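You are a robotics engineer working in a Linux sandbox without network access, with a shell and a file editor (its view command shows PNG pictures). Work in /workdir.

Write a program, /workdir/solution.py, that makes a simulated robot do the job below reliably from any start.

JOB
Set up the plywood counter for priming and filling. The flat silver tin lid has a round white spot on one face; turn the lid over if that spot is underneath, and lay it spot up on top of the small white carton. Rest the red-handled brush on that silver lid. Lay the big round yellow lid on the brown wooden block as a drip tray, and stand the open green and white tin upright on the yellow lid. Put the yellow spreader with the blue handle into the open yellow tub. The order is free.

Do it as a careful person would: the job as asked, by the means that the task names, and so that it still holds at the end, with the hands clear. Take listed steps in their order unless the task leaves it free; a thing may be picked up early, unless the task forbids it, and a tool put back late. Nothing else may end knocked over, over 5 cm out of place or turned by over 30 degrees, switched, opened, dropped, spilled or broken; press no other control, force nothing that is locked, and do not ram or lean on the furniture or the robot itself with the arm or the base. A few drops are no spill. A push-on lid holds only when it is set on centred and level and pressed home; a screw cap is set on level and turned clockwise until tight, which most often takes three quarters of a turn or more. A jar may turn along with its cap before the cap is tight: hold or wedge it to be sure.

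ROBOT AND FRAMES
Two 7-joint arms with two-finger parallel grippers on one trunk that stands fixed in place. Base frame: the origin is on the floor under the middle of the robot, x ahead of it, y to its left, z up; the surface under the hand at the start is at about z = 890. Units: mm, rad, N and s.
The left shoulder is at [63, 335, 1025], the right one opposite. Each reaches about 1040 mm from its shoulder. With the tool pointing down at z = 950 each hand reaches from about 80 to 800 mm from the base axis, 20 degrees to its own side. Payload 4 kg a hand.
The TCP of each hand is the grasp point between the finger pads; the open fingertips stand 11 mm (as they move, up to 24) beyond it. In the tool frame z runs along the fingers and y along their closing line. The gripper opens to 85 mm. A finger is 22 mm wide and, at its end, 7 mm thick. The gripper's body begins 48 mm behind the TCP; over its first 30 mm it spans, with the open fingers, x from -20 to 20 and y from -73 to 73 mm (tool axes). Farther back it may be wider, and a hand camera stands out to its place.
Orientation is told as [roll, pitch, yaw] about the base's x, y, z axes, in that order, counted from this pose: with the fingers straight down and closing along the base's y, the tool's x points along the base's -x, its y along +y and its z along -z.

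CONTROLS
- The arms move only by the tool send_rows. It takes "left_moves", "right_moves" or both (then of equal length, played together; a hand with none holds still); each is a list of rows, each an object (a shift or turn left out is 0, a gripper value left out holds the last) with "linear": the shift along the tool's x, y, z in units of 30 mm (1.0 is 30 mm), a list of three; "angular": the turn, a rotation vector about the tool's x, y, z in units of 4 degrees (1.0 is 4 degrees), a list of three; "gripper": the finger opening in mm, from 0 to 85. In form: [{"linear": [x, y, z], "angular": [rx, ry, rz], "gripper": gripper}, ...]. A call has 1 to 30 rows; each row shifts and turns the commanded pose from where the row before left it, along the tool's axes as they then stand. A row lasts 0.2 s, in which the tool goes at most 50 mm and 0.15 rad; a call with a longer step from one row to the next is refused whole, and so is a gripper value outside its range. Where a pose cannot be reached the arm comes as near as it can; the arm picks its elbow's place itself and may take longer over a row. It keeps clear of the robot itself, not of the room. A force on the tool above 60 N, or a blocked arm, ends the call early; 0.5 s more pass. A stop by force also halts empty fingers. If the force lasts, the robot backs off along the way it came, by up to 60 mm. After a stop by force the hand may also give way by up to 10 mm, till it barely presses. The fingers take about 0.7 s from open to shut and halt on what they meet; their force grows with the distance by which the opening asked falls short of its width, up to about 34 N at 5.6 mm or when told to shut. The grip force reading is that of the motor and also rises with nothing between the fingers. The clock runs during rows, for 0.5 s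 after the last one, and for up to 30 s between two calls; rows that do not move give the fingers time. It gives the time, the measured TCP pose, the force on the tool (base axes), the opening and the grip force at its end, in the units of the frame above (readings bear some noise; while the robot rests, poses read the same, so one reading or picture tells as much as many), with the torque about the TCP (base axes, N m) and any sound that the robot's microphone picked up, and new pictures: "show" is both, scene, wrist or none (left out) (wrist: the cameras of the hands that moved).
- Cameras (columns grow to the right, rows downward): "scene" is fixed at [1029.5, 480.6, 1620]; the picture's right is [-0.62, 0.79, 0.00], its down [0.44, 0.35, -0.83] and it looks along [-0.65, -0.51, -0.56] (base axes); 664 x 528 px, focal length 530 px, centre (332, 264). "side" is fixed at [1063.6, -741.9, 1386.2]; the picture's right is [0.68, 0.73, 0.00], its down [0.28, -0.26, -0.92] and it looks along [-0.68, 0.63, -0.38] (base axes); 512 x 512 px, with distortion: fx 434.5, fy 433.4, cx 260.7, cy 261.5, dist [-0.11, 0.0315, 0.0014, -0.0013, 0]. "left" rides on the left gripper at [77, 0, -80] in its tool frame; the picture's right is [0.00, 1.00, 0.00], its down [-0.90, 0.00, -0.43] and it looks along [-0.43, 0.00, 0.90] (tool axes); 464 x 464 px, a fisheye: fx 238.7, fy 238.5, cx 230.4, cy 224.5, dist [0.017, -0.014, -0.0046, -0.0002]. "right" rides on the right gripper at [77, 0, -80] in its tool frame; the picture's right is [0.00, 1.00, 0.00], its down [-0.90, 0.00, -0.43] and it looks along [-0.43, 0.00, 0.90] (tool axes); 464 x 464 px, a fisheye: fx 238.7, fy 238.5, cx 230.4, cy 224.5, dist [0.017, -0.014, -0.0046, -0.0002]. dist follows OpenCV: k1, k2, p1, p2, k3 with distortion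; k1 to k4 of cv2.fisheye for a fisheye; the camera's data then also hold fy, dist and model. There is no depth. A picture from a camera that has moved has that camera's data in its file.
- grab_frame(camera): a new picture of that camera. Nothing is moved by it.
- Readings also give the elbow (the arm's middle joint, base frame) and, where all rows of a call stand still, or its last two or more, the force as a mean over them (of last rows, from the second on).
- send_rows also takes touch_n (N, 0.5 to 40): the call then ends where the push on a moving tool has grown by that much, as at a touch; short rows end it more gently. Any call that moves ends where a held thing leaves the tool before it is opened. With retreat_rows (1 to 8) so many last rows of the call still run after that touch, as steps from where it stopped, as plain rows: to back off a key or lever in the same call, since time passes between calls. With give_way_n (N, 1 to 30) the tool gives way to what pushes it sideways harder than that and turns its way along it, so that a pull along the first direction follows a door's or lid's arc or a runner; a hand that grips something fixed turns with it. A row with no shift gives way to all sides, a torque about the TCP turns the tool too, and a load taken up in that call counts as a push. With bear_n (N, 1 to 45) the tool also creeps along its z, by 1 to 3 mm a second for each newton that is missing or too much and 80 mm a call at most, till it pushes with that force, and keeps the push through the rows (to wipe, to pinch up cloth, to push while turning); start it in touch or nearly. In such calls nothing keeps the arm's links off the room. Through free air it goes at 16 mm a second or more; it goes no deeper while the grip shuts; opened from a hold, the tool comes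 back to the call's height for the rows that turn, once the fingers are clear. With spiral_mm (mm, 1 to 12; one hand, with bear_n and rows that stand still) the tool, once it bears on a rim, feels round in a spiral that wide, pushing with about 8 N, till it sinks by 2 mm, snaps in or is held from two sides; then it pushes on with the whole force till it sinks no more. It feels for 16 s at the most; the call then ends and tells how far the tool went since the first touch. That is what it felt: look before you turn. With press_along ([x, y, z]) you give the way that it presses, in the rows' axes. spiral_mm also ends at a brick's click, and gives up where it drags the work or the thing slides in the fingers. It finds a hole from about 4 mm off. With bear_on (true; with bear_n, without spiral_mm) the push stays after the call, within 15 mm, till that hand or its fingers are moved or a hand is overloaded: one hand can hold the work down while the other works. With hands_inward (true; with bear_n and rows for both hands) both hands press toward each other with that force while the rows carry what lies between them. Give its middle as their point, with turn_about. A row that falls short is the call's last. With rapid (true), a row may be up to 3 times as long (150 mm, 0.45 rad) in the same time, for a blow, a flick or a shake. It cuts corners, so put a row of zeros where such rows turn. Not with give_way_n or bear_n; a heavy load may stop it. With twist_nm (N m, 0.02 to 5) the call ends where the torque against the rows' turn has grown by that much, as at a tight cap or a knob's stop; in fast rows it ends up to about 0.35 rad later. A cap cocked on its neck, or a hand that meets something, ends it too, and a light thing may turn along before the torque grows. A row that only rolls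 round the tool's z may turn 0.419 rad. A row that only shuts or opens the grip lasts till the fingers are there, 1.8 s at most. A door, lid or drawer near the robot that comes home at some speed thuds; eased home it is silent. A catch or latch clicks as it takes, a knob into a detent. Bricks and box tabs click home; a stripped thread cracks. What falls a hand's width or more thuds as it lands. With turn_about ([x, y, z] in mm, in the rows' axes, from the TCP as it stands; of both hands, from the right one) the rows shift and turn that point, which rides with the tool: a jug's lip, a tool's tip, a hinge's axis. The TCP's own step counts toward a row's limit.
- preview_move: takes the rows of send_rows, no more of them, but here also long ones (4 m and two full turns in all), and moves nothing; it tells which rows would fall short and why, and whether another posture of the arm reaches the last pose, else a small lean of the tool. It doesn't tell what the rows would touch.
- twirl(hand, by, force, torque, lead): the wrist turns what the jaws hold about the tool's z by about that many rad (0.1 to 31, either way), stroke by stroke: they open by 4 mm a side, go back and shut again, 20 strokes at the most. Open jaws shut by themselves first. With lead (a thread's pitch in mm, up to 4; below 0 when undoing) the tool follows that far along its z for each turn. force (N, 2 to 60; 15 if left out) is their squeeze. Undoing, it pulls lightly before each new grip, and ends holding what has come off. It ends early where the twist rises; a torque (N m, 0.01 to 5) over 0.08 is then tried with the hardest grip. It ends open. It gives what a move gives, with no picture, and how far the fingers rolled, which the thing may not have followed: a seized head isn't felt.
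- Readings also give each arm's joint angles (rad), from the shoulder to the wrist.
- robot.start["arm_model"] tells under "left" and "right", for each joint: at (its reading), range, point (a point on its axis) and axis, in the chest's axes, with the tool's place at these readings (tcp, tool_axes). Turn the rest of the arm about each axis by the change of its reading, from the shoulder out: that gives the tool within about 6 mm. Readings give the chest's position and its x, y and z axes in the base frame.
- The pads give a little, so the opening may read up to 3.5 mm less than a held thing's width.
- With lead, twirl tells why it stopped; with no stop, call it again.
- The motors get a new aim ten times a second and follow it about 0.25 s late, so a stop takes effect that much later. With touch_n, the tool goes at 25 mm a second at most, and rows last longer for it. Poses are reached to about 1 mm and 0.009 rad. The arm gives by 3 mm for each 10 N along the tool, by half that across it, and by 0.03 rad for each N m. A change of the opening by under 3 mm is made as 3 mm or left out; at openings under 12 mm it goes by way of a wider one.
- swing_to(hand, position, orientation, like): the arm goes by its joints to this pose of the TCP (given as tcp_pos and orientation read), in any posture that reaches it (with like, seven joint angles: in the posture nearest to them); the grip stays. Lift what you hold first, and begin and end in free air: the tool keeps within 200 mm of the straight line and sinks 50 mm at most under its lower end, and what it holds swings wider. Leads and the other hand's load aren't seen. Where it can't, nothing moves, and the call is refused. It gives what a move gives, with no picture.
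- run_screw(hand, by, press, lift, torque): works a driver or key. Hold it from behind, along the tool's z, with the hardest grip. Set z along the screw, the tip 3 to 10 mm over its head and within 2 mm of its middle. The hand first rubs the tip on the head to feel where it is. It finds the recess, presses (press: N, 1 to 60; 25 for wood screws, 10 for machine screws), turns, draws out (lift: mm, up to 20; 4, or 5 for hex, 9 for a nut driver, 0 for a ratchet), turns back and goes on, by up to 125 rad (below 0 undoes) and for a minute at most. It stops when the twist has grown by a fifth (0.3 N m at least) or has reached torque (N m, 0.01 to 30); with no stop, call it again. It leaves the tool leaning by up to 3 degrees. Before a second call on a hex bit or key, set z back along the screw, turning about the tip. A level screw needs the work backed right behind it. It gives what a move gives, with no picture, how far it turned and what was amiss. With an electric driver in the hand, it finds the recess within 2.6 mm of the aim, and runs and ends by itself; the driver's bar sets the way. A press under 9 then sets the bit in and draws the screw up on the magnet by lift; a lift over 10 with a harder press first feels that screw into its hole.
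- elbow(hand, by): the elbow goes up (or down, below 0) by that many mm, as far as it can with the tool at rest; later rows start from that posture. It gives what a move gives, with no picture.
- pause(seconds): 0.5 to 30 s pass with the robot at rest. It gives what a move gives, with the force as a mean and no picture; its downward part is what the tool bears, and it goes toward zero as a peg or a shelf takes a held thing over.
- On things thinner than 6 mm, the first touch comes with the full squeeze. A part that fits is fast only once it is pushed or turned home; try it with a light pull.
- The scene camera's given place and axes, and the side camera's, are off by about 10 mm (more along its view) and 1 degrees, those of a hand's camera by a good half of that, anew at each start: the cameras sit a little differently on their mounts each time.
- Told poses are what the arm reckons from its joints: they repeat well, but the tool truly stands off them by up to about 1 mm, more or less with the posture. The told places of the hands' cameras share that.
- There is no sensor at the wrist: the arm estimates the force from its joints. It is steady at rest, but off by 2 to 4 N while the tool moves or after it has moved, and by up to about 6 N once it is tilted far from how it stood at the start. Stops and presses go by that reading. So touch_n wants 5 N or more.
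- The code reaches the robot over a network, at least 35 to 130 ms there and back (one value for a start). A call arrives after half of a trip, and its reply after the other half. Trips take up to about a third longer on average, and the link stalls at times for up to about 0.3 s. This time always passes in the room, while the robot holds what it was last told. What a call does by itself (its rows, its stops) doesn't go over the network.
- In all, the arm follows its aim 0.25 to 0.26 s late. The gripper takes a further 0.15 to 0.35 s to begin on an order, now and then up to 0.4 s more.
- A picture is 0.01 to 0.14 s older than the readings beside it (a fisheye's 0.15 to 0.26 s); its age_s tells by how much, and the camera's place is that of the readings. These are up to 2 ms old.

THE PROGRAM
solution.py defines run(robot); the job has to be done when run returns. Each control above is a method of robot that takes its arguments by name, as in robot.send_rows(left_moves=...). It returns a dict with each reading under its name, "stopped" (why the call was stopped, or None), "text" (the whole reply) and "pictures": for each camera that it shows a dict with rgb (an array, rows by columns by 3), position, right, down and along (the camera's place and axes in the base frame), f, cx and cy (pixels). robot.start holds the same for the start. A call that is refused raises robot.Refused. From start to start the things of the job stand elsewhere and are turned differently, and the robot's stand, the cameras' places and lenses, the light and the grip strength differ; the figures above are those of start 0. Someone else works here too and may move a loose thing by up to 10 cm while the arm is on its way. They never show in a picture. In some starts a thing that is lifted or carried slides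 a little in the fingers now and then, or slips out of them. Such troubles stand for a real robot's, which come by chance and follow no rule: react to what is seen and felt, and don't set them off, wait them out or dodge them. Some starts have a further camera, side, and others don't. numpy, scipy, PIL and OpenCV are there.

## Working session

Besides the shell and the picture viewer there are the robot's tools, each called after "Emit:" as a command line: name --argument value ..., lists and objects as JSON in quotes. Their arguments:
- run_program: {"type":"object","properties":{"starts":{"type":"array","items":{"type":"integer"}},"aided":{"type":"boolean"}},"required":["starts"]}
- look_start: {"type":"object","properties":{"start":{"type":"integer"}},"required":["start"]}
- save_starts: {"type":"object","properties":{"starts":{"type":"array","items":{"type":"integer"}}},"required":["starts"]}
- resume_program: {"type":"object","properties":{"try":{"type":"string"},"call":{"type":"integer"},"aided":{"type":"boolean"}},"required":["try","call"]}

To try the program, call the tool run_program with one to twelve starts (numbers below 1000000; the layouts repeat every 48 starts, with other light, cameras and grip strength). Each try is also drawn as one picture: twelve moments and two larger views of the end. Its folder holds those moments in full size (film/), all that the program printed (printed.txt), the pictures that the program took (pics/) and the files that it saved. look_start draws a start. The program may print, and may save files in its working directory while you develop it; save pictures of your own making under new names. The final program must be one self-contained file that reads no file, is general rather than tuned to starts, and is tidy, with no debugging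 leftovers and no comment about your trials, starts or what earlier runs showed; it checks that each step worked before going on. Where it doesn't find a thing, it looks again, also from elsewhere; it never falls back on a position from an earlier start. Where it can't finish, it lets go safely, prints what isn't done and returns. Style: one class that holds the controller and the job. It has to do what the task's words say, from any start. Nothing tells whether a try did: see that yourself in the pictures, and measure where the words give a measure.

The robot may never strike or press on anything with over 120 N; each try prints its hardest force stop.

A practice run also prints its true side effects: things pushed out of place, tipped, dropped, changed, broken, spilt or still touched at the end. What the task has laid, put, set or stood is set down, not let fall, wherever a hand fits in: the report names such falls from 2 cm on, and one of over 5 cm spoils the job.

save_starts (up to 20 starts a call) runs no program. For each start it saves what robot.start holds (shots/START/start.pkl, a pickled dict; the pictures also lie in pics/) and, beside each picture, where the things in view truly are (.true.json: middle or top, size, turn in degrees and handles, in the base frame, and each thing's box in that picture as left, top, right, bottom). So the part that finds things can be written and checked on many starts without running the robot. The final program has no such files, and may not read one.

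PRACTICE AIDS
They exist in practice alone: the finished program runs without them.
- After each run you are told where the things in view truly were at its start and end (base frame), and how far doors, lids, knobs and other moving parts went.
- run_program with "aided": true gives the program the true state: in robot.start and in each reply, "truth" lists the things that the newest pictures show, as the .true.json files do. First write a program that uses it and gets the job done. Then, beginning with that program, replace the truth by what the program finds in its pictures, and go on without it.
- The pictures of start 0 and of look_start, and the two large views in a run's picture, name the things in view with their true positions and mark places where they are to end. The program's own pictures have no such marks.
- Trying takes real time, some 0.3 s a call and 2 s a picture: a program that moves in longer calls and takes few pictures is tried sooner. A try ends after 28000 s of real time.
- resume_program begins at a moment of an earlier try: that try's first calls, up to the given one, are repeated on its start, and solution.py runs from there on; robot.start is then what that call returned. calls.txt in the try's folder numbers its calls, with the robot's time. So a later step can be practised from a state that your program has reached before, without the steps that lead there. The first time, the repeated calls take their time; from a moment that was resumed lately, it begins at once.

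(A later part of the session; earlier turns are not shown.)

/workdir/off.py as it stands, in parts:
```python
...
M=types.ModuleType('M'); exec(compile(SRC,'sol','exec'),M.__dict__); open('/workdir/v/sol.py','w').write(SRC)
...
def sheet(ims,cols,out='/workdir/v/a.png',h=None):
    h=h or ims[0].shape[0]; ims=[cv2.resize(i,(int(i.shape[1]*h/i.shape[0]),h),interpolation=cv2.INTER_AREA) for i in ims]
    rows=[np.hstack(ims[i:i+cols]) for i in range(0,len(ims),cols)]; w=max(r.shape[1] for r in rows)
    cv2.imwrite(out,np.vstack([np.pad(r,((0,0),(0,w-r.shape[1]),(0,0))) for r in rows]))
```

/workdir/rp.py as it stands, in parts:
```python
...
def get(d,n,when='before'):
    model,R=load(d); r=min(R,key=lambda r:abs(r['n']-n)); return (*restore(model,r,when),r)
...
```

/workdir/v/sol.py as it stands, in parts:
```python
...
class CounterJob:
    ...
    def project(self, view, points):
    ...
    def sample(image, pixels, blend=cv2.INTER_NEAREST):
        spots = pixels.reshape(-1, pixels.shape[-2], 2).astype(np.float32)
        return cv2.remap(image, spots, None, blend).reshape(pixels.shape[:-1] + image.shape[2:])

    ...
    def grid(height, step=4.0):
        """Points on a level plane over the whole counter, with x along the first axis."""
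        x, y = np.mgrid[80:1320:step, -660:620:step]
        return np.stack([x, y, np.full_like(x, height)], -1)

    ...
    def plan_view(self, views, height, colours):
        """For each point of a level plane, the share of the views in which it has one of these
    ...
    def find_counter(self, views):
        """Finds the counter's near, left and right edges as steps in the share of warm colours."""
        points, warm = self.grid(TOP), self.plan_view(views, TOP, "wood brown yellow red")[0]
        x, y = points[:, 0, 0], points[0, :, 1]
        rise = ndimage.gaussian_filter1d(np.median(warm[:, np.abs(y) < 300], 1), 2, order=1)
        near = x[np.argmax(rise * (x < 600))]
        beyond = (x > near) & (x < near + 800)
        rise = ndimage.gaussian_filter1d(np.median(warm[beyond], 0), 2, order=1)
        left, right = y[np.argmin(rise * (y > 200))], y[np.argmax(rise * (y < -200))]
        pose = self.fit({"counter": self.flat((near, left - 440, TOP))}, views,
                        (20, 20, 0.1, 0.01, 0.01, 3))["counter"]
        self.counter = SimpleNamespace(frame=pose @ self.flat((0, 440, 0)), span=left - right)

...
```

Emit:
resume_program --try "037_start347" --call 73 --aided true

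```text
start 347: the program ran to its end; ended at 121 s after 3 calls; force stops 0; side effects: oak sample was pushed out of place; yellow tub/cap is still touched; picture: runs/041_start347/film.png
truly, at the start (base frame, mm): primer tin lid middle [390.0, 309.0, 894.0], turned -70.0 degrees; downlight box middle [513.0, 355.0, 945.0], turned -70.0 degrees; filler tub lid middle [460.0, -50.0, 906.0], turned -90.0 degrees; oak worktop offcut middle [692.0, -20.0, 903.0], turned -2.0 degrees; primer tin middle [667.0, 352.0, 925.0], turned 18.0 degrees; plastic spreader middle [867.0, -207.0, 898.0], turned 155.0 degrees; yellow filler tub middle [624.0, -322.0, 979.0], turned 15.0 degrees; paint brush middle [415.0, -320.0, 896.0], turned -115.0 degrees
truly, at the end (base frame, mm): primer tin lid middle [390.0, 309.0, 894.0], turned -70.0 degrees; downlight box middle [513.0, 355.0, 945.0], turned -70.0 degrees; filler tub lid middle [667.0, -46.0, 978.0], turned -96.0 degrees; oak worktop offcut middle [771.0, -22.0, 903.0], turned 2.0 degrees; primer tin middle [667.0, 352.0, 925.0], turned 18.0 degrees; plastic spreader middle [867.0, -207.0, 898.0], turned 155.0 degrees; yellow filler tub middle [624.0, -322.0, 979.0], turned 15.0 degrees; paint brush middle [415.0, -320.0, 896.0], turned -115.0 degrees; peninsula top drawer middle [566.0, -25.0, 788.0], slid to 0.0 (shut 0.0, open 410.0); tape measure middle [1000.0, -153.0, 907.0], turned -90.0 degrees
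truly, parts that move: peninsula top drawer slides from 0 (shut) to 410 (open) mm: 0 at the start, 0 to 0 on the way, 0 at the end
{'t': 121.1, 'right_tcp_pos': [606.0, 3.3, 1028.7], 'right_orientation': [1.326, 0.005, -1.834], 'right_width': 19.1, 'right_finger_force': 28.3, 'right_contact_force': [0.5, -1.3, -0.6], 'right_moment': [0.19, 0.05, 0.48]}
filler tub lid {'centre': [667.0, -46.0, 978.0], 'tilt': 36, 'yaw': -96.0}
oak worktop offcut {'centre': [771.0, -22.0, 903.0], 'tilt': 0, 'yaw': 2.0}
```

Emit:
run_program --starts '[338]' --aided true

```text
start 338: the program ran to its end; ended at 39 s after 27 calls; force stops 0; side effects: none; picture: runs/042_start338/film.png
truly, at the start (base frame, mm): primer tin lid middle [539.0, 226.0, 894.0], turned 59.0 degrees; downlight box middle [425.0, 296.0, 945.0], turned 58.0 degrees; filler tub lid middle [460.0, -50.0, 906.0], turned -90.0 degrees; oak worktop offcut middle [732.0, 55.0, 903.0], turned -174.0 degrees; primer tin middle [808.0, 265.0, 925.0], turned -140.0 degrees; plastic spreader middle [749.0, -144.0, 898.0], turned -162.0 degrees; yellow filler tub middle [723.0, -341.0, 979.0], turned -99.0 degrees; paint brush middle [454.0, -378.0, 896.0], turned 105.0 degrees
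truly, at the end (base frame, mm): primer tin lid middle [539.0, 226.0, 894.0], turned 59.0 degrees; downlight box middle [425.0, 296.0, 945.0], turned 58.0 degrees; filler tub lid middle [460.0, -50.0, 906.0], turned -90.0 degrees; oak worktop offcut middle [732.0, 55.0, 903.0], turned -174.0 degrees; primer tin middle [808.0, 265.0, 925.0], turned -140.0 degrees; plastic spreader middle [749.0, -144.0, 898.0], turned -162.0 degrees; yellow filler tub middle [723.0, -341.0, 979.0], turned -99.0 degrees; paint brush middle [454.0, -378.0, 896.0], turned 105.0 degrees
| [403.46349599 416.76017631 889.99915584] -0.27027019690842885 952.0
```

```bash
cd /workdir
cat > /tmp/e.py <<'EOF'
from rp import *
j,V,r=get('042_start338',0,'after')
warm=j.plan_view(V,M.TOP,"wood brown yellow red")[0]
ims=[(warm.clip(0,1)*255).astype(np.uint8)[...,None].repeat(3,2)]
P=j.grid(M.TOP)
for v in V: ims.append(j.sample(np.ascontiguousarray(v.rgb[...,::-1]),j.project(v,P),cv2.INTER_LINEAR))
x=P[:,0,0]; y=P[0,:,1]; prof=np.median(warm[:,np.abs(y)<300],1); print(np.c_[x,prof][40:100:2].T.round(2))
print({k:v.round(3) for k,v in j.white.items()},[v.camera for v in V])
ims.append((j.plan_view(V,M.TOP,"bare")[0].clip(0,1)*255).astype(np.uint8)[...,None].repeat(3,2))
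sheet(ims,4)
EOF
PYTHONPATH=. python /tmp/e.py
```

```text
Traceback (most recent call last):
  File "/tmp/e.py", line 1, in <module>
    from rp import *
  File "/workdir/rp.py", line 2, in <module>
    from off import *
  File "/workdir/off.py", line 2, in <module>
    import data,numpy as np,cv2,types,time
ModuleNotFoundError: No module named 'cv2'
```

View /workdir/v/a.png

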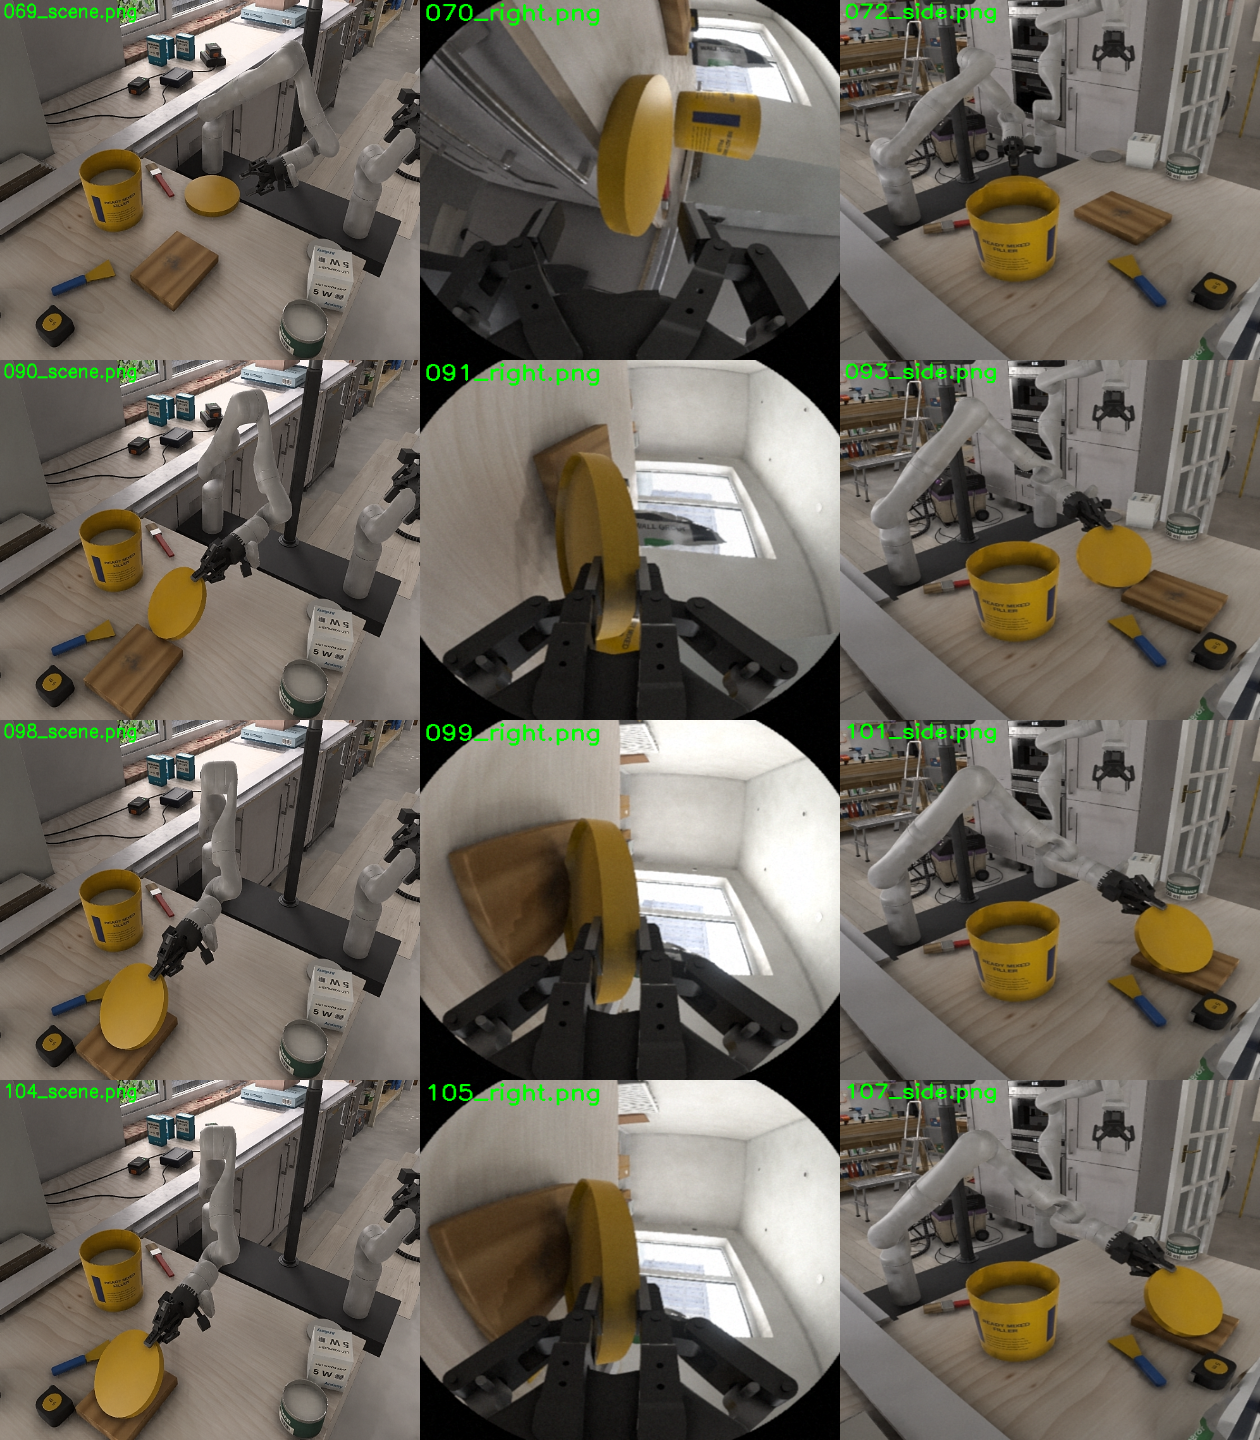

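```bash
cd /workdir && cp /tmp/e.py x1.py && python x1.py
```

```text
[[240.   248.   256.   264.   272.   280.   288.   296.   304.   312.   320.   328.   336.   344.   352.   360.   368.   376.   384.   392.   400.   408.   416.   424.   432.   440.   448.   456.
  464.   472.  ]
 [  0.25   0.25   0.24   0.26   0.32   0.32   0.32   0.33   0.29   0.28   0.31   0.32   0.53   0.57   0.53   0.45   0.56   0.64   0.54   0.54   0.69   0.88   0.74   0.94   0.96   0.95   0.89   0.94
    0.96   0.96]]
{'scene': array([4.82, 0.05, 0.03], dtype=float32), 'right': array([4.94, 0.05, 0.02], dtype=float32), 'left': array([4.98, 0.05, 0.02], dtype=float32), 'side': array([4.74, 0.05, 0.05], dtype=float32)} ['left', 'left', 'left', 'left', 'right', 'right', 'right', 'right', 'scene', 'side']
```

View /workdir/v/a.png

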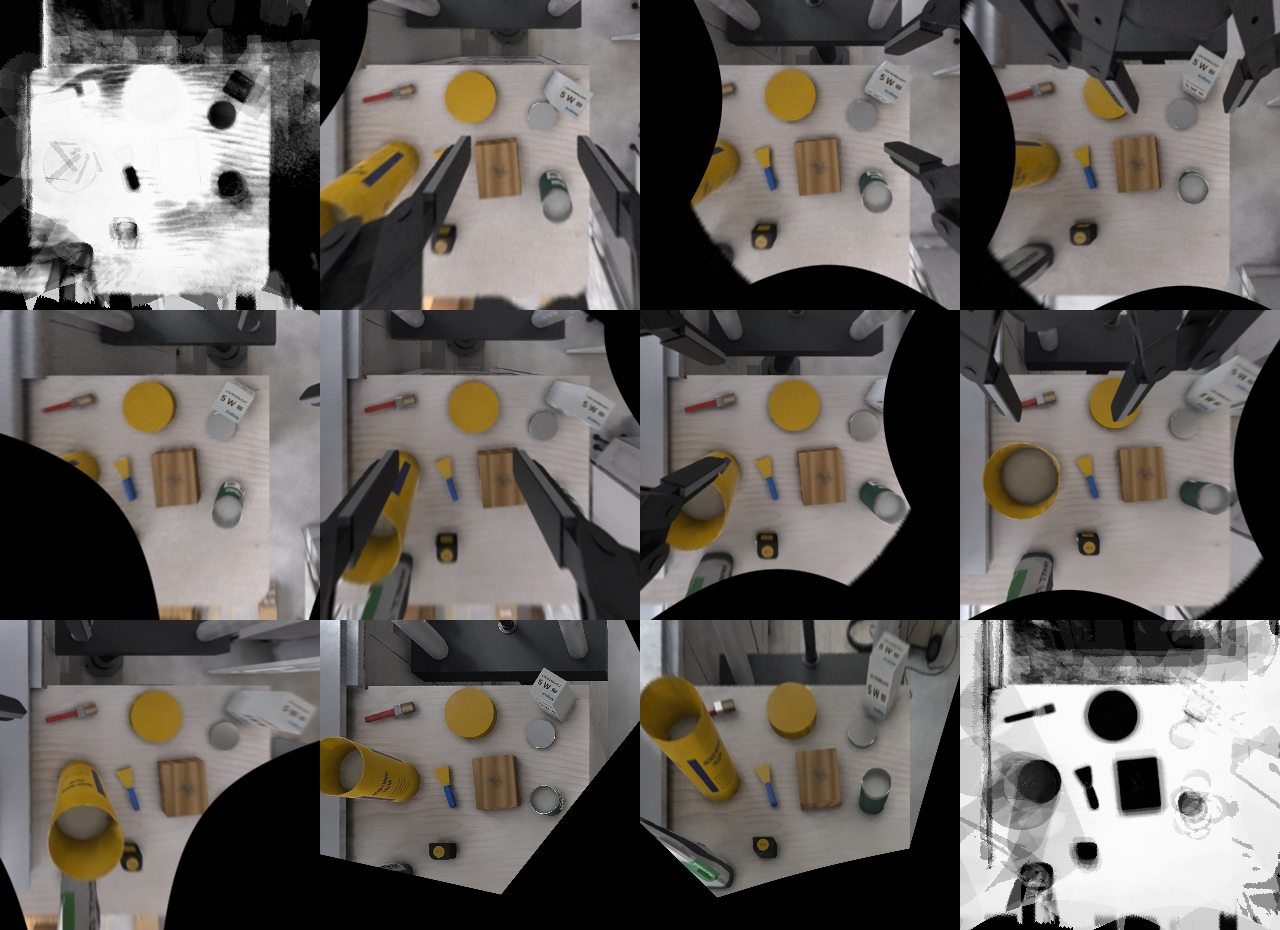

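```bash
cd /workdir && ls && wc -l src/*.py && cat src/head.py src/vision.py
```

```text
__pycache__
base.py
both.sh
build.sh
c1.py
c2.py
c3.py
c4.py
cam.py
chk.py
d11.py
data.py
e1.py
ed.py
exp.py
fin.py
inh.py
k2.py
k3.py
k4.py
kin.py
ksim.py
lg.sh
mkexp.sh
mont.py
off.py
pics
pos.py
rp.py
runs
seq.py
shots
solution.py
sp.py
src
src_bak1
src_bak2
src_bak3
src_bak4
start0
t1.py
t2.py
tile.py
tools_common.py
v
v1.py
v2.py
v3.py
v4.py
v5.py
v6.py
v7.py
v8.py
x1.py
   30 src/collect.py
   60 src/dev.py
    7 src/exp_base.py
  181 src/head.py
  434 src/job.py
   67 src/job_test.py
  477 src/motion.py
  299 src/vision.py
  182 src/watch.py
 1737 total
"""Sets up the counter for priming and filling.

The cameras find the things by their colours and outlines. Both lids are too wide for the jaws,
so each is slid over an edge of the counter and taken by its faces. The tin is carried by its
wall, the brush by its ferrule and the spreader by its handle. Every step is looked at before
the next, and what has moved or slipped is found again and fetched anew.

Units are mm, N and, for headings, dips and rolls, degrees. A pose is a 4 x 4 matrix.
"""
from types import SimpleNamespace

import cv2
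import numpy as np
from scipy import ndimage
from scipy.sparse.csgraph import dijkstra
from scipy.spatial.transform import Rotation

HANDS = ("left", "right")
TOP = 890.0
DEPTH = 900.0
UP = np.array([0.0, 0.0, 1.0])
TOOL_AT_ZERO = np.diag([-1.0, 1.0, -1.0])
WRIST = 309.0
REACH = 950.0

# Half length, half width and height. A thing's pose is at the middle of its underside.
SIZE = {
    "tub": (91.0, 91.0, 178.0),
    "block": (100.0, 80.0, 27.0),
    "yellow lid": (97.0, 97.0, 21.0),
    "tin": (52.0, 52.0, 70.0),
    "carton": (47.5, 47.5, 110.0),
    "silver lid": (56.0, 56.0, 9.0),
    "spreader": (82.5, 32.0, 16.0),
    "brush": (102.5, 19.0, 14.0),
}
ROUND = ("silver lid", "yellow lid", "tin", "tub")
LIDS = ("silver lid", "yellow lid")
GOAL = {"yellow lid": "block", "tin": "yellow lid", "spreader": "tub",
        "silver lid": "carton", "brush": "silver lid"}
# Where along its length a tool is gripped, and how wide each thing is in the jaws.
GRIP_AT = {"spreader": -62.0, "brush": 39.0}
WIDTH = {"silver lid": 9.0, "yellow lid": 21.0, "tin": 6.0, "brush": 38.0, "spreader": 24.0}
# The openings with which the jaws take a thing and leave it, and how deep they bite a lid.
GAPE = {"silver lid": 52.0, "yellow lid": 70.0, "tin": 42.0, "brush": 68.0, "spreader": 60.0}
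RELEASE = {"silver lid": 35.0, "yellow lid": 47.0, "tin": 22.0, "brush": 54.0, "spreader": 40.0}
BITE = 22.0
# The slope by which the yellow lid may droop from the jaws.
SAG = 0.2
# Jaws that shut to less than this hold nothing.
EMPTY = 1.5
# Places of the left hand (mirrored for the right) from which it looks: position, heading,
# dip and roll. It waits at the last of them.
LOOKOUTS = [((350, 170, 1260), 0, 90, 0), ((480, 200, 1240), -90, 72, 180),
            ((620, 230, 1240), 0, 68, 180), ((330, 400, 1240), -50, 60, 180)]
# How far a fit may move a thing or a hand's camera: three shifts and three turns.
LEVEL = (30, 30, 0.02, 0.01, 0.01, 20)
LOOSE = (30, 30, 20, 15, 15, 20)
ROCKING = (20, 20, 6, 8, 8, 1)
MOUNT = (5, 5, 7, 0.6, 0.6, 0.6)

# Log ratios of red to green and of green to blue, against those of the bare counter.
COLOURS = {"pale": (-0.02, -0.01), "brown": (0.15, 0.26), "yellow": (0.19, 0.85),
           "red": (0.55, 0.02), "blue": (-0.4, -0.5), "green": (-0.25, 0.05)}
# The convex parts of each thing, in the order of the search: colours and shape. A round
# shape is a lower and an upper radius. A flat one is x and half width at each of its ends.
# The last two numbers are the heights of the underside and the top.
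PARTS = {
    "tub": [("yellow", (80, 91, 0, 178))],
    "yellow lid": [("yellow", (97, 97, 0, 21))],
    "block": [("brown", (-100, 80, 100, 80, 0, 27))],
    "tin": [("grey green dark", (52, 52, 0, 70)), ("grey", (52, 52, 69, 70))],
    "carton": [("grey blue dark", (-47.5, 47.5, 47.5, 47.5, 0, 110))],
    "silver lid": [("grey", (56, 56, 0, 9))],
    "spreader": [("blue", (-82.5, 12, 8, 12, 2, 14)), ("yellow", (8, 12, 82.5, 32, 7, 9))],
    "brush": [("red", (-102.5, 10.5, 26, 10.5, 2, 11)), ("brown", (57, 19, 102.5, 19, 3, 11))],
    "counter": [("wood", (0, 440, DEPTH, 440, 0, 0))],
}


class CounterJob:
    """The controller of both arms and the job that they do."""

    def __init__(self, robot):
        self.robot = robot
        self.now = robot.start
        self.random = np.random.default_rng(0)
        self.arms = {hand: self.read_arm(hand) for hand in HANDS}
        self.held = {hand: None for hand in HANDS}
        self.rest = {hand: (self.joints(hand), self.tool(hand)) for hand in HANDS}
        self.things = {}
        self.missing = set()
        self.handled = set()
        self.redo = set()
        self.spot_up = False
        self.high_side = np.zeros(3)
        self.clutter = []
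        self.counter = None
        self.mounts = {camera: np.eye(4) for camera in robot.start["pictures"]}
        self.white = {}
        self.views = []

    # ---------------------------------------------------------------- geometry

    @staticmethod
    def towards(heading):
        angle = np.radians(heading)
        return np.stack([np.cos(angle), np.sin(angle), np.zeros_like(angle)], -1)

    @staticmethod
    def bearing(vector):
        return float(np.degrees(np.arctan2(vector[1], vector[0])))

    @staticmethod
    def pose(position, axes=np.eye(3)):
        result = np.eye(4)
        result[:3, :3], result[:3, 3] = axes, position
        return result

    @staticmethod
    def turn(axis, degrees):
        cos, sin = np.cos(np.radians(degrees)), np.sin(np.radians(degrees))
        first, second = {"x": (1, 2), "y": (2, 0), "z": (0, 1)}[axis]
        result = np.eye(3)
        result[first, first] = result[second, second] = cos
        result[first, second], result[second, first] = -sin, sin
        return result

    def flat(self, position, heading=0.0):
        return self.pose(position, self.turn("z", heading))

    def aim(self, heading, dip, roll):
        """Tool axes. The camera is below the tool at roll 0 and above it at roll 180."""
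        return self.turn("z", heading) @ self.turn("y", 90 + dip) @ self.turn("z", roll)

    def shifted(self, pose, shift):
        return self.pose(pose[:3, 3] + shift, pose[:3, :3])

    @staticmethod
    def apply(pose, points):
        return points @ np.swapaxes(pose[..., :3, :3], -1, -2) + pose[..., None, :3, 3]

    @staticmethod
    def between(first, last, shares):
        """Poses on the straight way from first to last; the shares run along axis -3."""
        shares = np.asarray(shares)[:, None]
        delta = np.swapaxes(first[..., :3, :3], -1, -2) @ last[..., :3, :3]
        spin = Rotation.from_matrix(delta.reshape(-1, 3, 3)).as_rotvec()[:, None] * shares
        result = np.repeat(first[..., None, :, :], len(shares), -3)
        result[..., :3, :3] @= Rotation.from_rotvec(spin.reshape(-1, 3)).as_matrix().reshape(
            result[..., :3, :3].shape)
        result[..., :3, 3] += shares * (last - first)[..., None, :3, 3]
        return result

    def ring(self, radius, height, count):
        return radius * self.towards(np.arange(count) * 360.0 / count) + height * UP

    def at(self, name):
        return self.things[name][:3, 3]

    def heading(self, name):
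        return self.bearing(self.things[name][:3, 0])

    def top_of(self, name):
        return self.at(name) + SIZE[name][2] * self.things[name][:3, 2]

    def tilt(self, name):
        return np.degrees(np.arccos(min(1, abs(self.things[name][2, 2]))))

    def rests_on(self, name, base, within):
        """Whether a thing lies on the top of another, within this distance of its middle."""
        if name not in self.things or base not in self.things:
            return False
        offset = self.at(name) - self.top_of(base)
        return np.hypot(*offset[:2]) < within and abs(offset[2]) < 14

    def covered(self, name):
        """Whether the thing that belongs on this one has been put there."""
        return any(self.rests_on(other, name, SIZE[name][0])
                   for other, base in GOAL.items() if base == name)


    # ---------------------------------------------------------------- pictures

    def make_view(self, camera, picture):
        """A picture with its camera's pose and lens, and a mask of what the robot leaves free."""
        axes = np.column_stack([picture[key] for key in ("right", "down", "along")])
        view = SimpleNamespace(
            camera=camera, frame=self.pose(picture["position"], axes), rgb=picture["rgb"],
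            focal=np.array([picture["f"], picture.get("fy", picture["f"])]),
            centre=np.array([picture["cx"], picture["cy"]]),
            dist=picture.get("dist", np.zeros(5)), fisheye=picture.get("model") == "fisheye")
        lit = (cv2.blur(view.rgb, (9, 9)).max(2) > 10).astype(np.uint8)
        view.free = cv2.erode(lit, np.ones((17, 17)))
        for hand in HANDS:
            balls = self.arm_balls(hand, self.joints(hand), self.tool(hand))
            local = self.apply(np.linalg.inv(self.eye(view)), balls[:, :3])
            sizes = view.focal[0] * (1.2 * balls[:, 3] + 6) / np.linalg.norm(local, axis=1)
            for pixel, size, depth in zip(self.project(view, balls[:, :3]), sizes, local[:, 2]):
                if depth > 20 and np.abs(pixel).max() < 2000:
                    cv2.circle(view.free, pixel.astype(int).tolist(), int(size), 0, -1)
        if camera in HANDS:
            palm = self.project(view, self.apply(self.tool(camera), np.array([[28.0, 0, -52]])))
            view.free[int(palm[0, 1]):] = 0
        return view

    def eye(self, view):
        return view.frame @ self.mounts[view.camera]

    def project(self, view, points):
        frame = self.eye(view)
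        local = (points - frame[:3, 3]) @ frame[:3, :3]
        plane, k = local[..., :2] / np.maximum(local[..., 2:], 1e-3), view.dist
        square = (plane ** 2).sum(-1, keepdims=True) + 1e-12
        if view.fisheye:
            angle = np.arctan(np.sqrt(square))
            plane = plane * angle / np.sqrt(square) * np.polyval([*k[::-1], 1], angle ** 2)
        else:
            skew = np.array([k[3], k[2]])
            plane = (plane * (np.polyval([k[4], k[1], k[0], 1], square) + 2 * plane @ skew[:, None])
                     + square * skew)
        in_field = square < (6 if view.fisheye else 1.5)
        return np.where(in_field, view.centre + view.focal * plane, -1e4)

    @staticmethod
    def sample(image, pixels, blend=cv2.INTER_NEAREST):
        spots = pixels.reshape(-1, pixels.shape[-2], 2).astype(np.float32)
        return cv2.remap(image, spots, None, blend).reshape(pixels.shape[:-1] + image.shape[2:])

    @staticmethod
    def grid(height, step=4.0):
        """Points on a level plane over the whole counter, with x along the first axis."""
        x, y = np.mgrid[80:1320:step, -660:620:step]
        return np.stack([x, y, np.full_like(x, height)], -1)

    @staticmethod
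    def tones(view):
        """Log brightness and the two log colour ratios of each pixel."""
        logs = np.log(cv2.GaussianBlur(view.rgb.astype(np.float32), (0, 0), 1.0) + 8)
        return np.dstack([logs.mean(2), logs[..., 0] - logs[..., 1], logs[..., 1] - logs[..., 2]])

    def balance(self, views):
        """Takes the bare counter, which fills most of these views, as each camera's white."""
        points = self.grid(TOP, 10.0)[30:90, 25:100]
        for camera in self.mounts:
            found = []
            for view in (view for view in views if view.camera == camera):
                pixels = self.project(view, points)
                free = self.sample(view.free, pixels) > 0
                found.append(self.sample(self.tones(view), pixels)[free])
            found = np.vstack(found)
            usual = np.median(found, 0)
            self.white[camera] = np.median(found[np.abs(found - usual).max(1) < 0.15], 0)

    def develop(self, view):
        """Gives each pixel its share of each colour, and a shade in which edges show."""
        tones = self.tones(view) - self.white[view.camera]
        near = np.array([(np.hypot(tones[..., 1] - a, tones[..., 2] - b) + 1e-3) ** -3
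                         for a, b in COLOURS.values()], np.float32)
        view.masks = dict(zip(COLOURS, near / near.sum(0)))
        pale, lit = view.masks["pale"], tones[..., 0] > -0.8
        cool = np.clip((-tones[..., 1] - tones[..., 2] - 0.018) / 0.032, 0, 1)
        view.masks.update(wood=pale * lit * (1 - cool), grey=pale * lit * cool, dark=pale * ~lit,
                          bare=pale * lit * np.maximum(1 - cool, tones[..., 0] > -0.25))
        mix = np.array([[1, 1, 1], [2, -1, -1], [1, 1, -2]]) / np.array([[1], [3], [3]])
        linear = np.exp(tones @ mix)
        view.shades = (linear @ np.array([[0.33, 1.5, 0], [0.33, -1.5, 1.5], [0.33, 0, -1.5]])
                       ).astype(np.float32)
        return view

    def shows(self, view, pixels, colours):
        return sum(self.sample(view.masks[colour], pixels) for colour in colours.split())

    def hidden(self, view, points, skip):
        """Which points the robot, the picture's border or another thing hides from this view."""
        way = self.eye(view)[:3, 3] - points
        rays = points[..., None, :] + way[..., None, :] * np.geomspace(5, 330, 16)[:, None]
        solids = [self.solid(pose, SIZE[name], 0 if name in ROUND else None)
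                  for name, pose in self.things.items() if name not in skip]
        return ((self.distance(rays, solids).min(-1) < 0)
                | (self.sample(view.free, self.project(view, points)) == 0))

    # ------------------------------------------------------------------ shapes

    def corners(self, shape):
        *outline, low, high = shape
        if len(outline) == 2:
            return np.vstack([self.ring(outline[0], low, 48), self.ring(outline[1], high, 48)])
        return np.array([(x, side * half, z) for x, half in (outline[:2], outline[2:])
                         for side in (1, -1) for z in (low, high)], float)

    def silhouette(self, view, shape, pose, count=48):
        """Points round a part's outline in its own frame, their pixels and outward normals."""
        corners = self.corners(shape)
        local = self.apply(np.linalg.inv(self.eye(view)) @ pose, corners)
        plane = (local[:, :2] / np.maximum(local[:, 2:], 10)).astype(np.float32)
        hull = cv2.convexHull(plane, returnPoints=False)[:, 0]
        loop = corners[np.append(hull, hull[0])]
        run = np.append(0, np.cumsum(np.linalg.norm(np.diff(loop, axis=0), axis=1)))
        places = (np.arange(count) + 0.5) * run[-1] / count + np.array([[0], [-2], [2]])
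        points = np.stack([np.interp(places, run, part, period=run[-1]) for part in loop.T], -1)
        pixels, before, after = self.project(view, self.apply(pose, points))
        normals = (after - before)[:, ::-1] * (1, -1)
        return points[0], pixels, normals / (np.linalg.norm(normals, axis=1, keepdims=True) + 1e-9)

    def edges(self, name, pose, view, reach):
        """Where a thing's outline really runs in a view, within reach pixels of where it should."""
        found = []
        steps = np.arange(-reach - 3, reach + 3.1, 0.5)
        for colours, shape in PARTS[name]:
            points, pixels, normals = self.silhouette(view, shape, pose)
            lines = pixels[:, None] + steps[:, None] * normals[:, None]
            inward = ndimage.uniform_filter1d(self.shows(view, lines, colours), 5, 1)
            aside = normals[:, None, ::-1] * (1, -1)
            left, right = (self.sample(view.shades, lines + side * aside, cv2.INTER_LINEAR)
                           for side in (1, -1))
            shades = (left + right) / 2
            slope = np.linalg.norm(shades[:, 8:-4] - shades[:, 4:-8], axis=2)
            slope = slope / (slope + 2 * np.linalg.norm((left - right)[:, 6:-6], axis=2) + 0.06)
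            match = inward[:, 2:-10] * (0.35 + 0.65 * slope) - inward[:, 10:-2] * 0.35 * (1 - slope)
            best = np.argmax(match * (1 - 0.2 * (steps[6:-6] / reach) ** 2), 1)
            rows = np.arange(len(best))
            seen = (~self.hidden(view, self.apply(pose, points), [name])
                    & (self.sample(view.free, lines[:, [0, -1]]).min(1) > 0))
            if name == "counter":
                seen &= (points[:, 0] < 1) | (points[:, 1] > 439)
            spacing = np.minimum(np.linalg.norm(pixels - np.roll(pixels, 1, 0), axis=1), 8) / 8
            found.append(np.column_stack([points, lines[rows, best + 6], normals,
                                          np.clip(match[rows, best], 0, 1), spacing])[seen])
        found = np.vstack(found)
        return SimpleNamespace(name=name, view=view, points=found[:, :3], pixels=found[:, 3:5],
                               normals=found[:, 5:7], match=found[:, 7], weight=found[:, 8])

    def nudged(self, pose, change):
        """The pose moved by three shifts and three turns (degrees) along its own axes."""
        return pose @ self.pose(change[:3], Rotation.from_rotvec(change[3:], True).as_matrix())

    def fit(self, poses, views, play, calibrate=False, reaches=(9, 5, 3)):
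        """Moves the things, and with calibrate the cameras too, until their outlines match."""
        names, cameras = list(poses), list(self.mounts) if calibrate else []
        scale = np.array([play] * len(names)
                         + [np.multiply(MOUNT, 1 if camera in HANDS else 2) for camera in cameras])
        values = np.zeros(scale.size)

        def placed(values):
            changes = values.reshape(-1, 6) * scale
            for camera, change in zip(cameras, changes[len(names):]):
                self.mounts[camera] = self.nudged(np.eye(4), change)
            return {name: self.nudged(poses[name], change) for name, change in zip(names, changes)}

        def misses(values):
            now = placed(values)
            return np.concatenate([[]] + [
                ((self.project(edge.view, self.apply(now[edge.name], edge.points)) - edge.pixels)
                 * edge.normals).sum(1) for edge in edges])

        for reach in reaches:
            now = placed(values)
            edges = [self.edges(name, now[name], view, reach) for name in names for view in views]
            trust = np.concatenate([edge.weight * np.clip(edge.match - 0.25, 0, 1)
                                    for edge in edges])
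            miss = misses(values)
            slopes = np.column_stack([(misses(values + step) - miss) / 1e-3
                                      for step in 1e-3 * np.eye(len(values))])
            change = np.zeros_like(values)
            for softness in (reach, reach / 2, reach / 3, reach / 3):
                weights = trust / (1 + ((miss + slopes @ change) / softness) ** 2)
                change = -np.linalg.solve(slopes.T * weights @ slopes + np.eye(len(values)),
                                          slopes.T * weights @ miss + values)
            values = values + change
        return placed(values)

    def agreement(self, name, pose, views):
        """How well a thing's outline shows at this pose (0 to 1), and how much of it is in view."""
        edges = [self.edges(name, pose, view, 1.5) for view in views]
        seen = sum(edge.weight.sum() for edge in edges)
        return sum(edge.weight @ edge.match for edge in edges) / (seen + 1), seen

    # ----------------------------------------------------------------- finding

    def plan_view(self, views, height, colours):
        """For each point of a level plane, the share of the views in which it has one of these
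        colours, and the edge that they agree on, as a complex number of twice its angle."""
        points, total, weights = self.grid(height), 0.0, 0.1
        for view in views:
            pixels, way = self.project(view, points), self.eye(view)[:3, 3] - points
            steepness = np.clip(way[..., 2], 0, None) / np.linalg.norm(way, axis=-1)
            weight = self.sample(view.free, pixels) * steepness
            shades = self.sample(view.shades, pixels, cv2.INTER_LINEAR)
            along, across = np.gradient(shades, axis=(0, 1))
            slope = (along + 1j * across) ** 2
            edge = slope.sum(-1) / (np.abs(slope).sum(-1) + 0.001)
            layers = np.array([self.shows(view, pixels, colours), edge.real, edge.imag])
            total, weights = total + weight * layers, weights + weight
        return (total / weights).astype(np.float32)

    def stencils(self, shape, heading):
        """Filters for a plan view: a part's top against a band round it, and its edges."""
        outline = self.corners(shape) @ self.turn("z", heading).T / 4 + 31
        inner = np.zeros((63, 63), np.uint8)
        hull = cv2.convexHull((16 * outline[:, 1::-1]).astype(np.int32))
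        cv2.fillConvexPoly(inner, hull, 1, shift=4)
        depth = ndimage.distance_transform_edt(inner) - ndimage.distance_transform_edt(1 - inner)
        plus, minus = (depth > 0) & (depth < 7), (depth < 0) & (depth > -4)
        rim = np.abs(depth) < 1.5
        along, across = np.gradient(ndimage.gaussian_filter(depth, 1.5))
        edge = rim * np.exp(2j * np.arctan2(across, along)) * 1.5 / rim.sum()
        return np.array([plus / plus.sum() - minus / minus.sum(), edge.real, edge.imag], np.float32)

    def guesses(self, name, views, height, count=4):
        """The likeliest free poses of a thing that lies level at this height."""
        headings = [0] if name in ROUND else np.arange(0, 360 if len(PARTS[name]) > 1 else 180, 10)
        scores = 0.0
        for colours, shape in PARTS[name]:
            plan = self.plan_view(views, height + shape[-1], colours)
            scores += np.array([sum(cv2.filter2D(layer, -1, stencil)
                                    for layer, stencil in zip(plan, self.stencils(shape, heading)))
                                for heading in headings])
        points, best = self.grid(height), scores.max(0)
        peaks = (best == ndimage.maximum_filter(best, 7)) & (best > 0.15)
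        peaks &= self.on_counter(points, -5)
        order = np.argsort(-best[peaks])[:5 * count]
        poses = [self.flat(point, headings[turn]) for point, turn
                 in zip(points[peaks][order], scores.argmax(0)[peaks][order])]
        return [pose for pose in poses if self.room_for(name, pose) > -25][:count]

    def room_for(self, name, pose):
        """The gap between a thing at this pose and the others; below zero where they overlap."""
        middle = UP * SIZE[name][2] / 2
        corners = np.vstack([self.corners(shape) for _, shape in PARTS[name]]) - middle
        points = np.vstack([middle + share * corners for share in (0.2, 0.6, 1)])
        solids = [self.solid(self.things[other] @ self.flat(-100 * UP),
                             np.add(SIZE[other], 100 * UP), 0 if other in ROUND else None)
                  for other in self.things if other != name and self.at(other)[2] < pose[2, 3] + 12
                  and (name in GRIP_AT or other not in GRIP_AT)]
        return self.distance(self.apply(pose, points), solids).min()

    def find_counter(self, views):
        """Finds the counter's near, left and right edges as steps in the share of warm colours."""
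        points, warm = self.grid(TOP), self.plan_view(views, TOP, "wood brown yellow red")[0]
        x, y = points[:, 0, 0], points[0, :, 1]
        rise = ndimage.gaussian_filter1d(np.median(warm[:, np.abs(y) < 300], 1), 2, order=1)
        near = x[np.argmax(rise * (x < 600))]
        beyond = (x > near) & (x < near + 800)
        rise = ndimage.gaussian_filter1d(np.median(warm[beyond], 0), 2, order=1)
        left, right = y[np.argmin(rise * (y > 200))], y[np.argmax(rise * (y < -200))]
        pose = self.fit({"counter": self.flat((near, left - 440, TOP))}, views,
                        (20, 20, 0.1, 0.01, 0.01, 3))["counter"]
        self.counter = SimpleNamespace(frame=pose @ self.flat((0, 440, 0)), span=left - right)

    def on_counter(self, points, margin):
        local = (points - self.counter.frame[:3, 3]) @ self.counter.frame[:3, :3]
        return ((self.inside(points) > margin) & (local[..., 0] < DEPTH - margin)
                & (-local[..., 1] < self.counter.span - margin))

    def find_clutter(self, views):
        """Boxes round whatever else covers the counter in all views."""
        heights = np.array([12, 45, 90, 150, 220, 300, 400])
        points = np.array([self.grid(TOP + height, 10.0) for height in heights[:-1]])
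        bare = seen = 0.0
        for view in views:
            free = view.free.copy()
            for name, pose in self.things.items():
                for _, shape in PARTS[name]:
                    outline = self.silhouette(view, shape, pose)[1]
                    outline = outline[outline[:, 0] > -1e3].astype(np.int32)
                    if len(outline):
                        cv2.fillConvexPoly(free, cv2.convexHull(outline), 0)
            pixels = self.project(view, points)
            weight = self.sample(cv2.erode(free, np.ones((7, 7))), pixels)
            bare, seen = bare + weight * self.shows(view, pixels, "bare"), seen + weight
        filled = np.logical_and.accumulate(bare <= 0.25 * seen) & (seen[0] > 3)
        tops = heights[filled.sum(0)] * self.on_counter(points[0], 15)
        labels, count = ndimage.label(ndimage.binary_opening(tops > heights[0], np.ones((3, 3))))
        self.clutter = []
        for cells in (labels == label + 1 for label in range(count)):
            middle, size, heading = cv2.minAreaRect(points[0, cells, :2].astype(np.float32))
            size = (size[0] / 2 + 10, size[1] / 2 + 10, np.percentile(tops[cells], 70))
            self.clutter.append(self.solid(self.flat((*middle, TOP), heading), size))
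```

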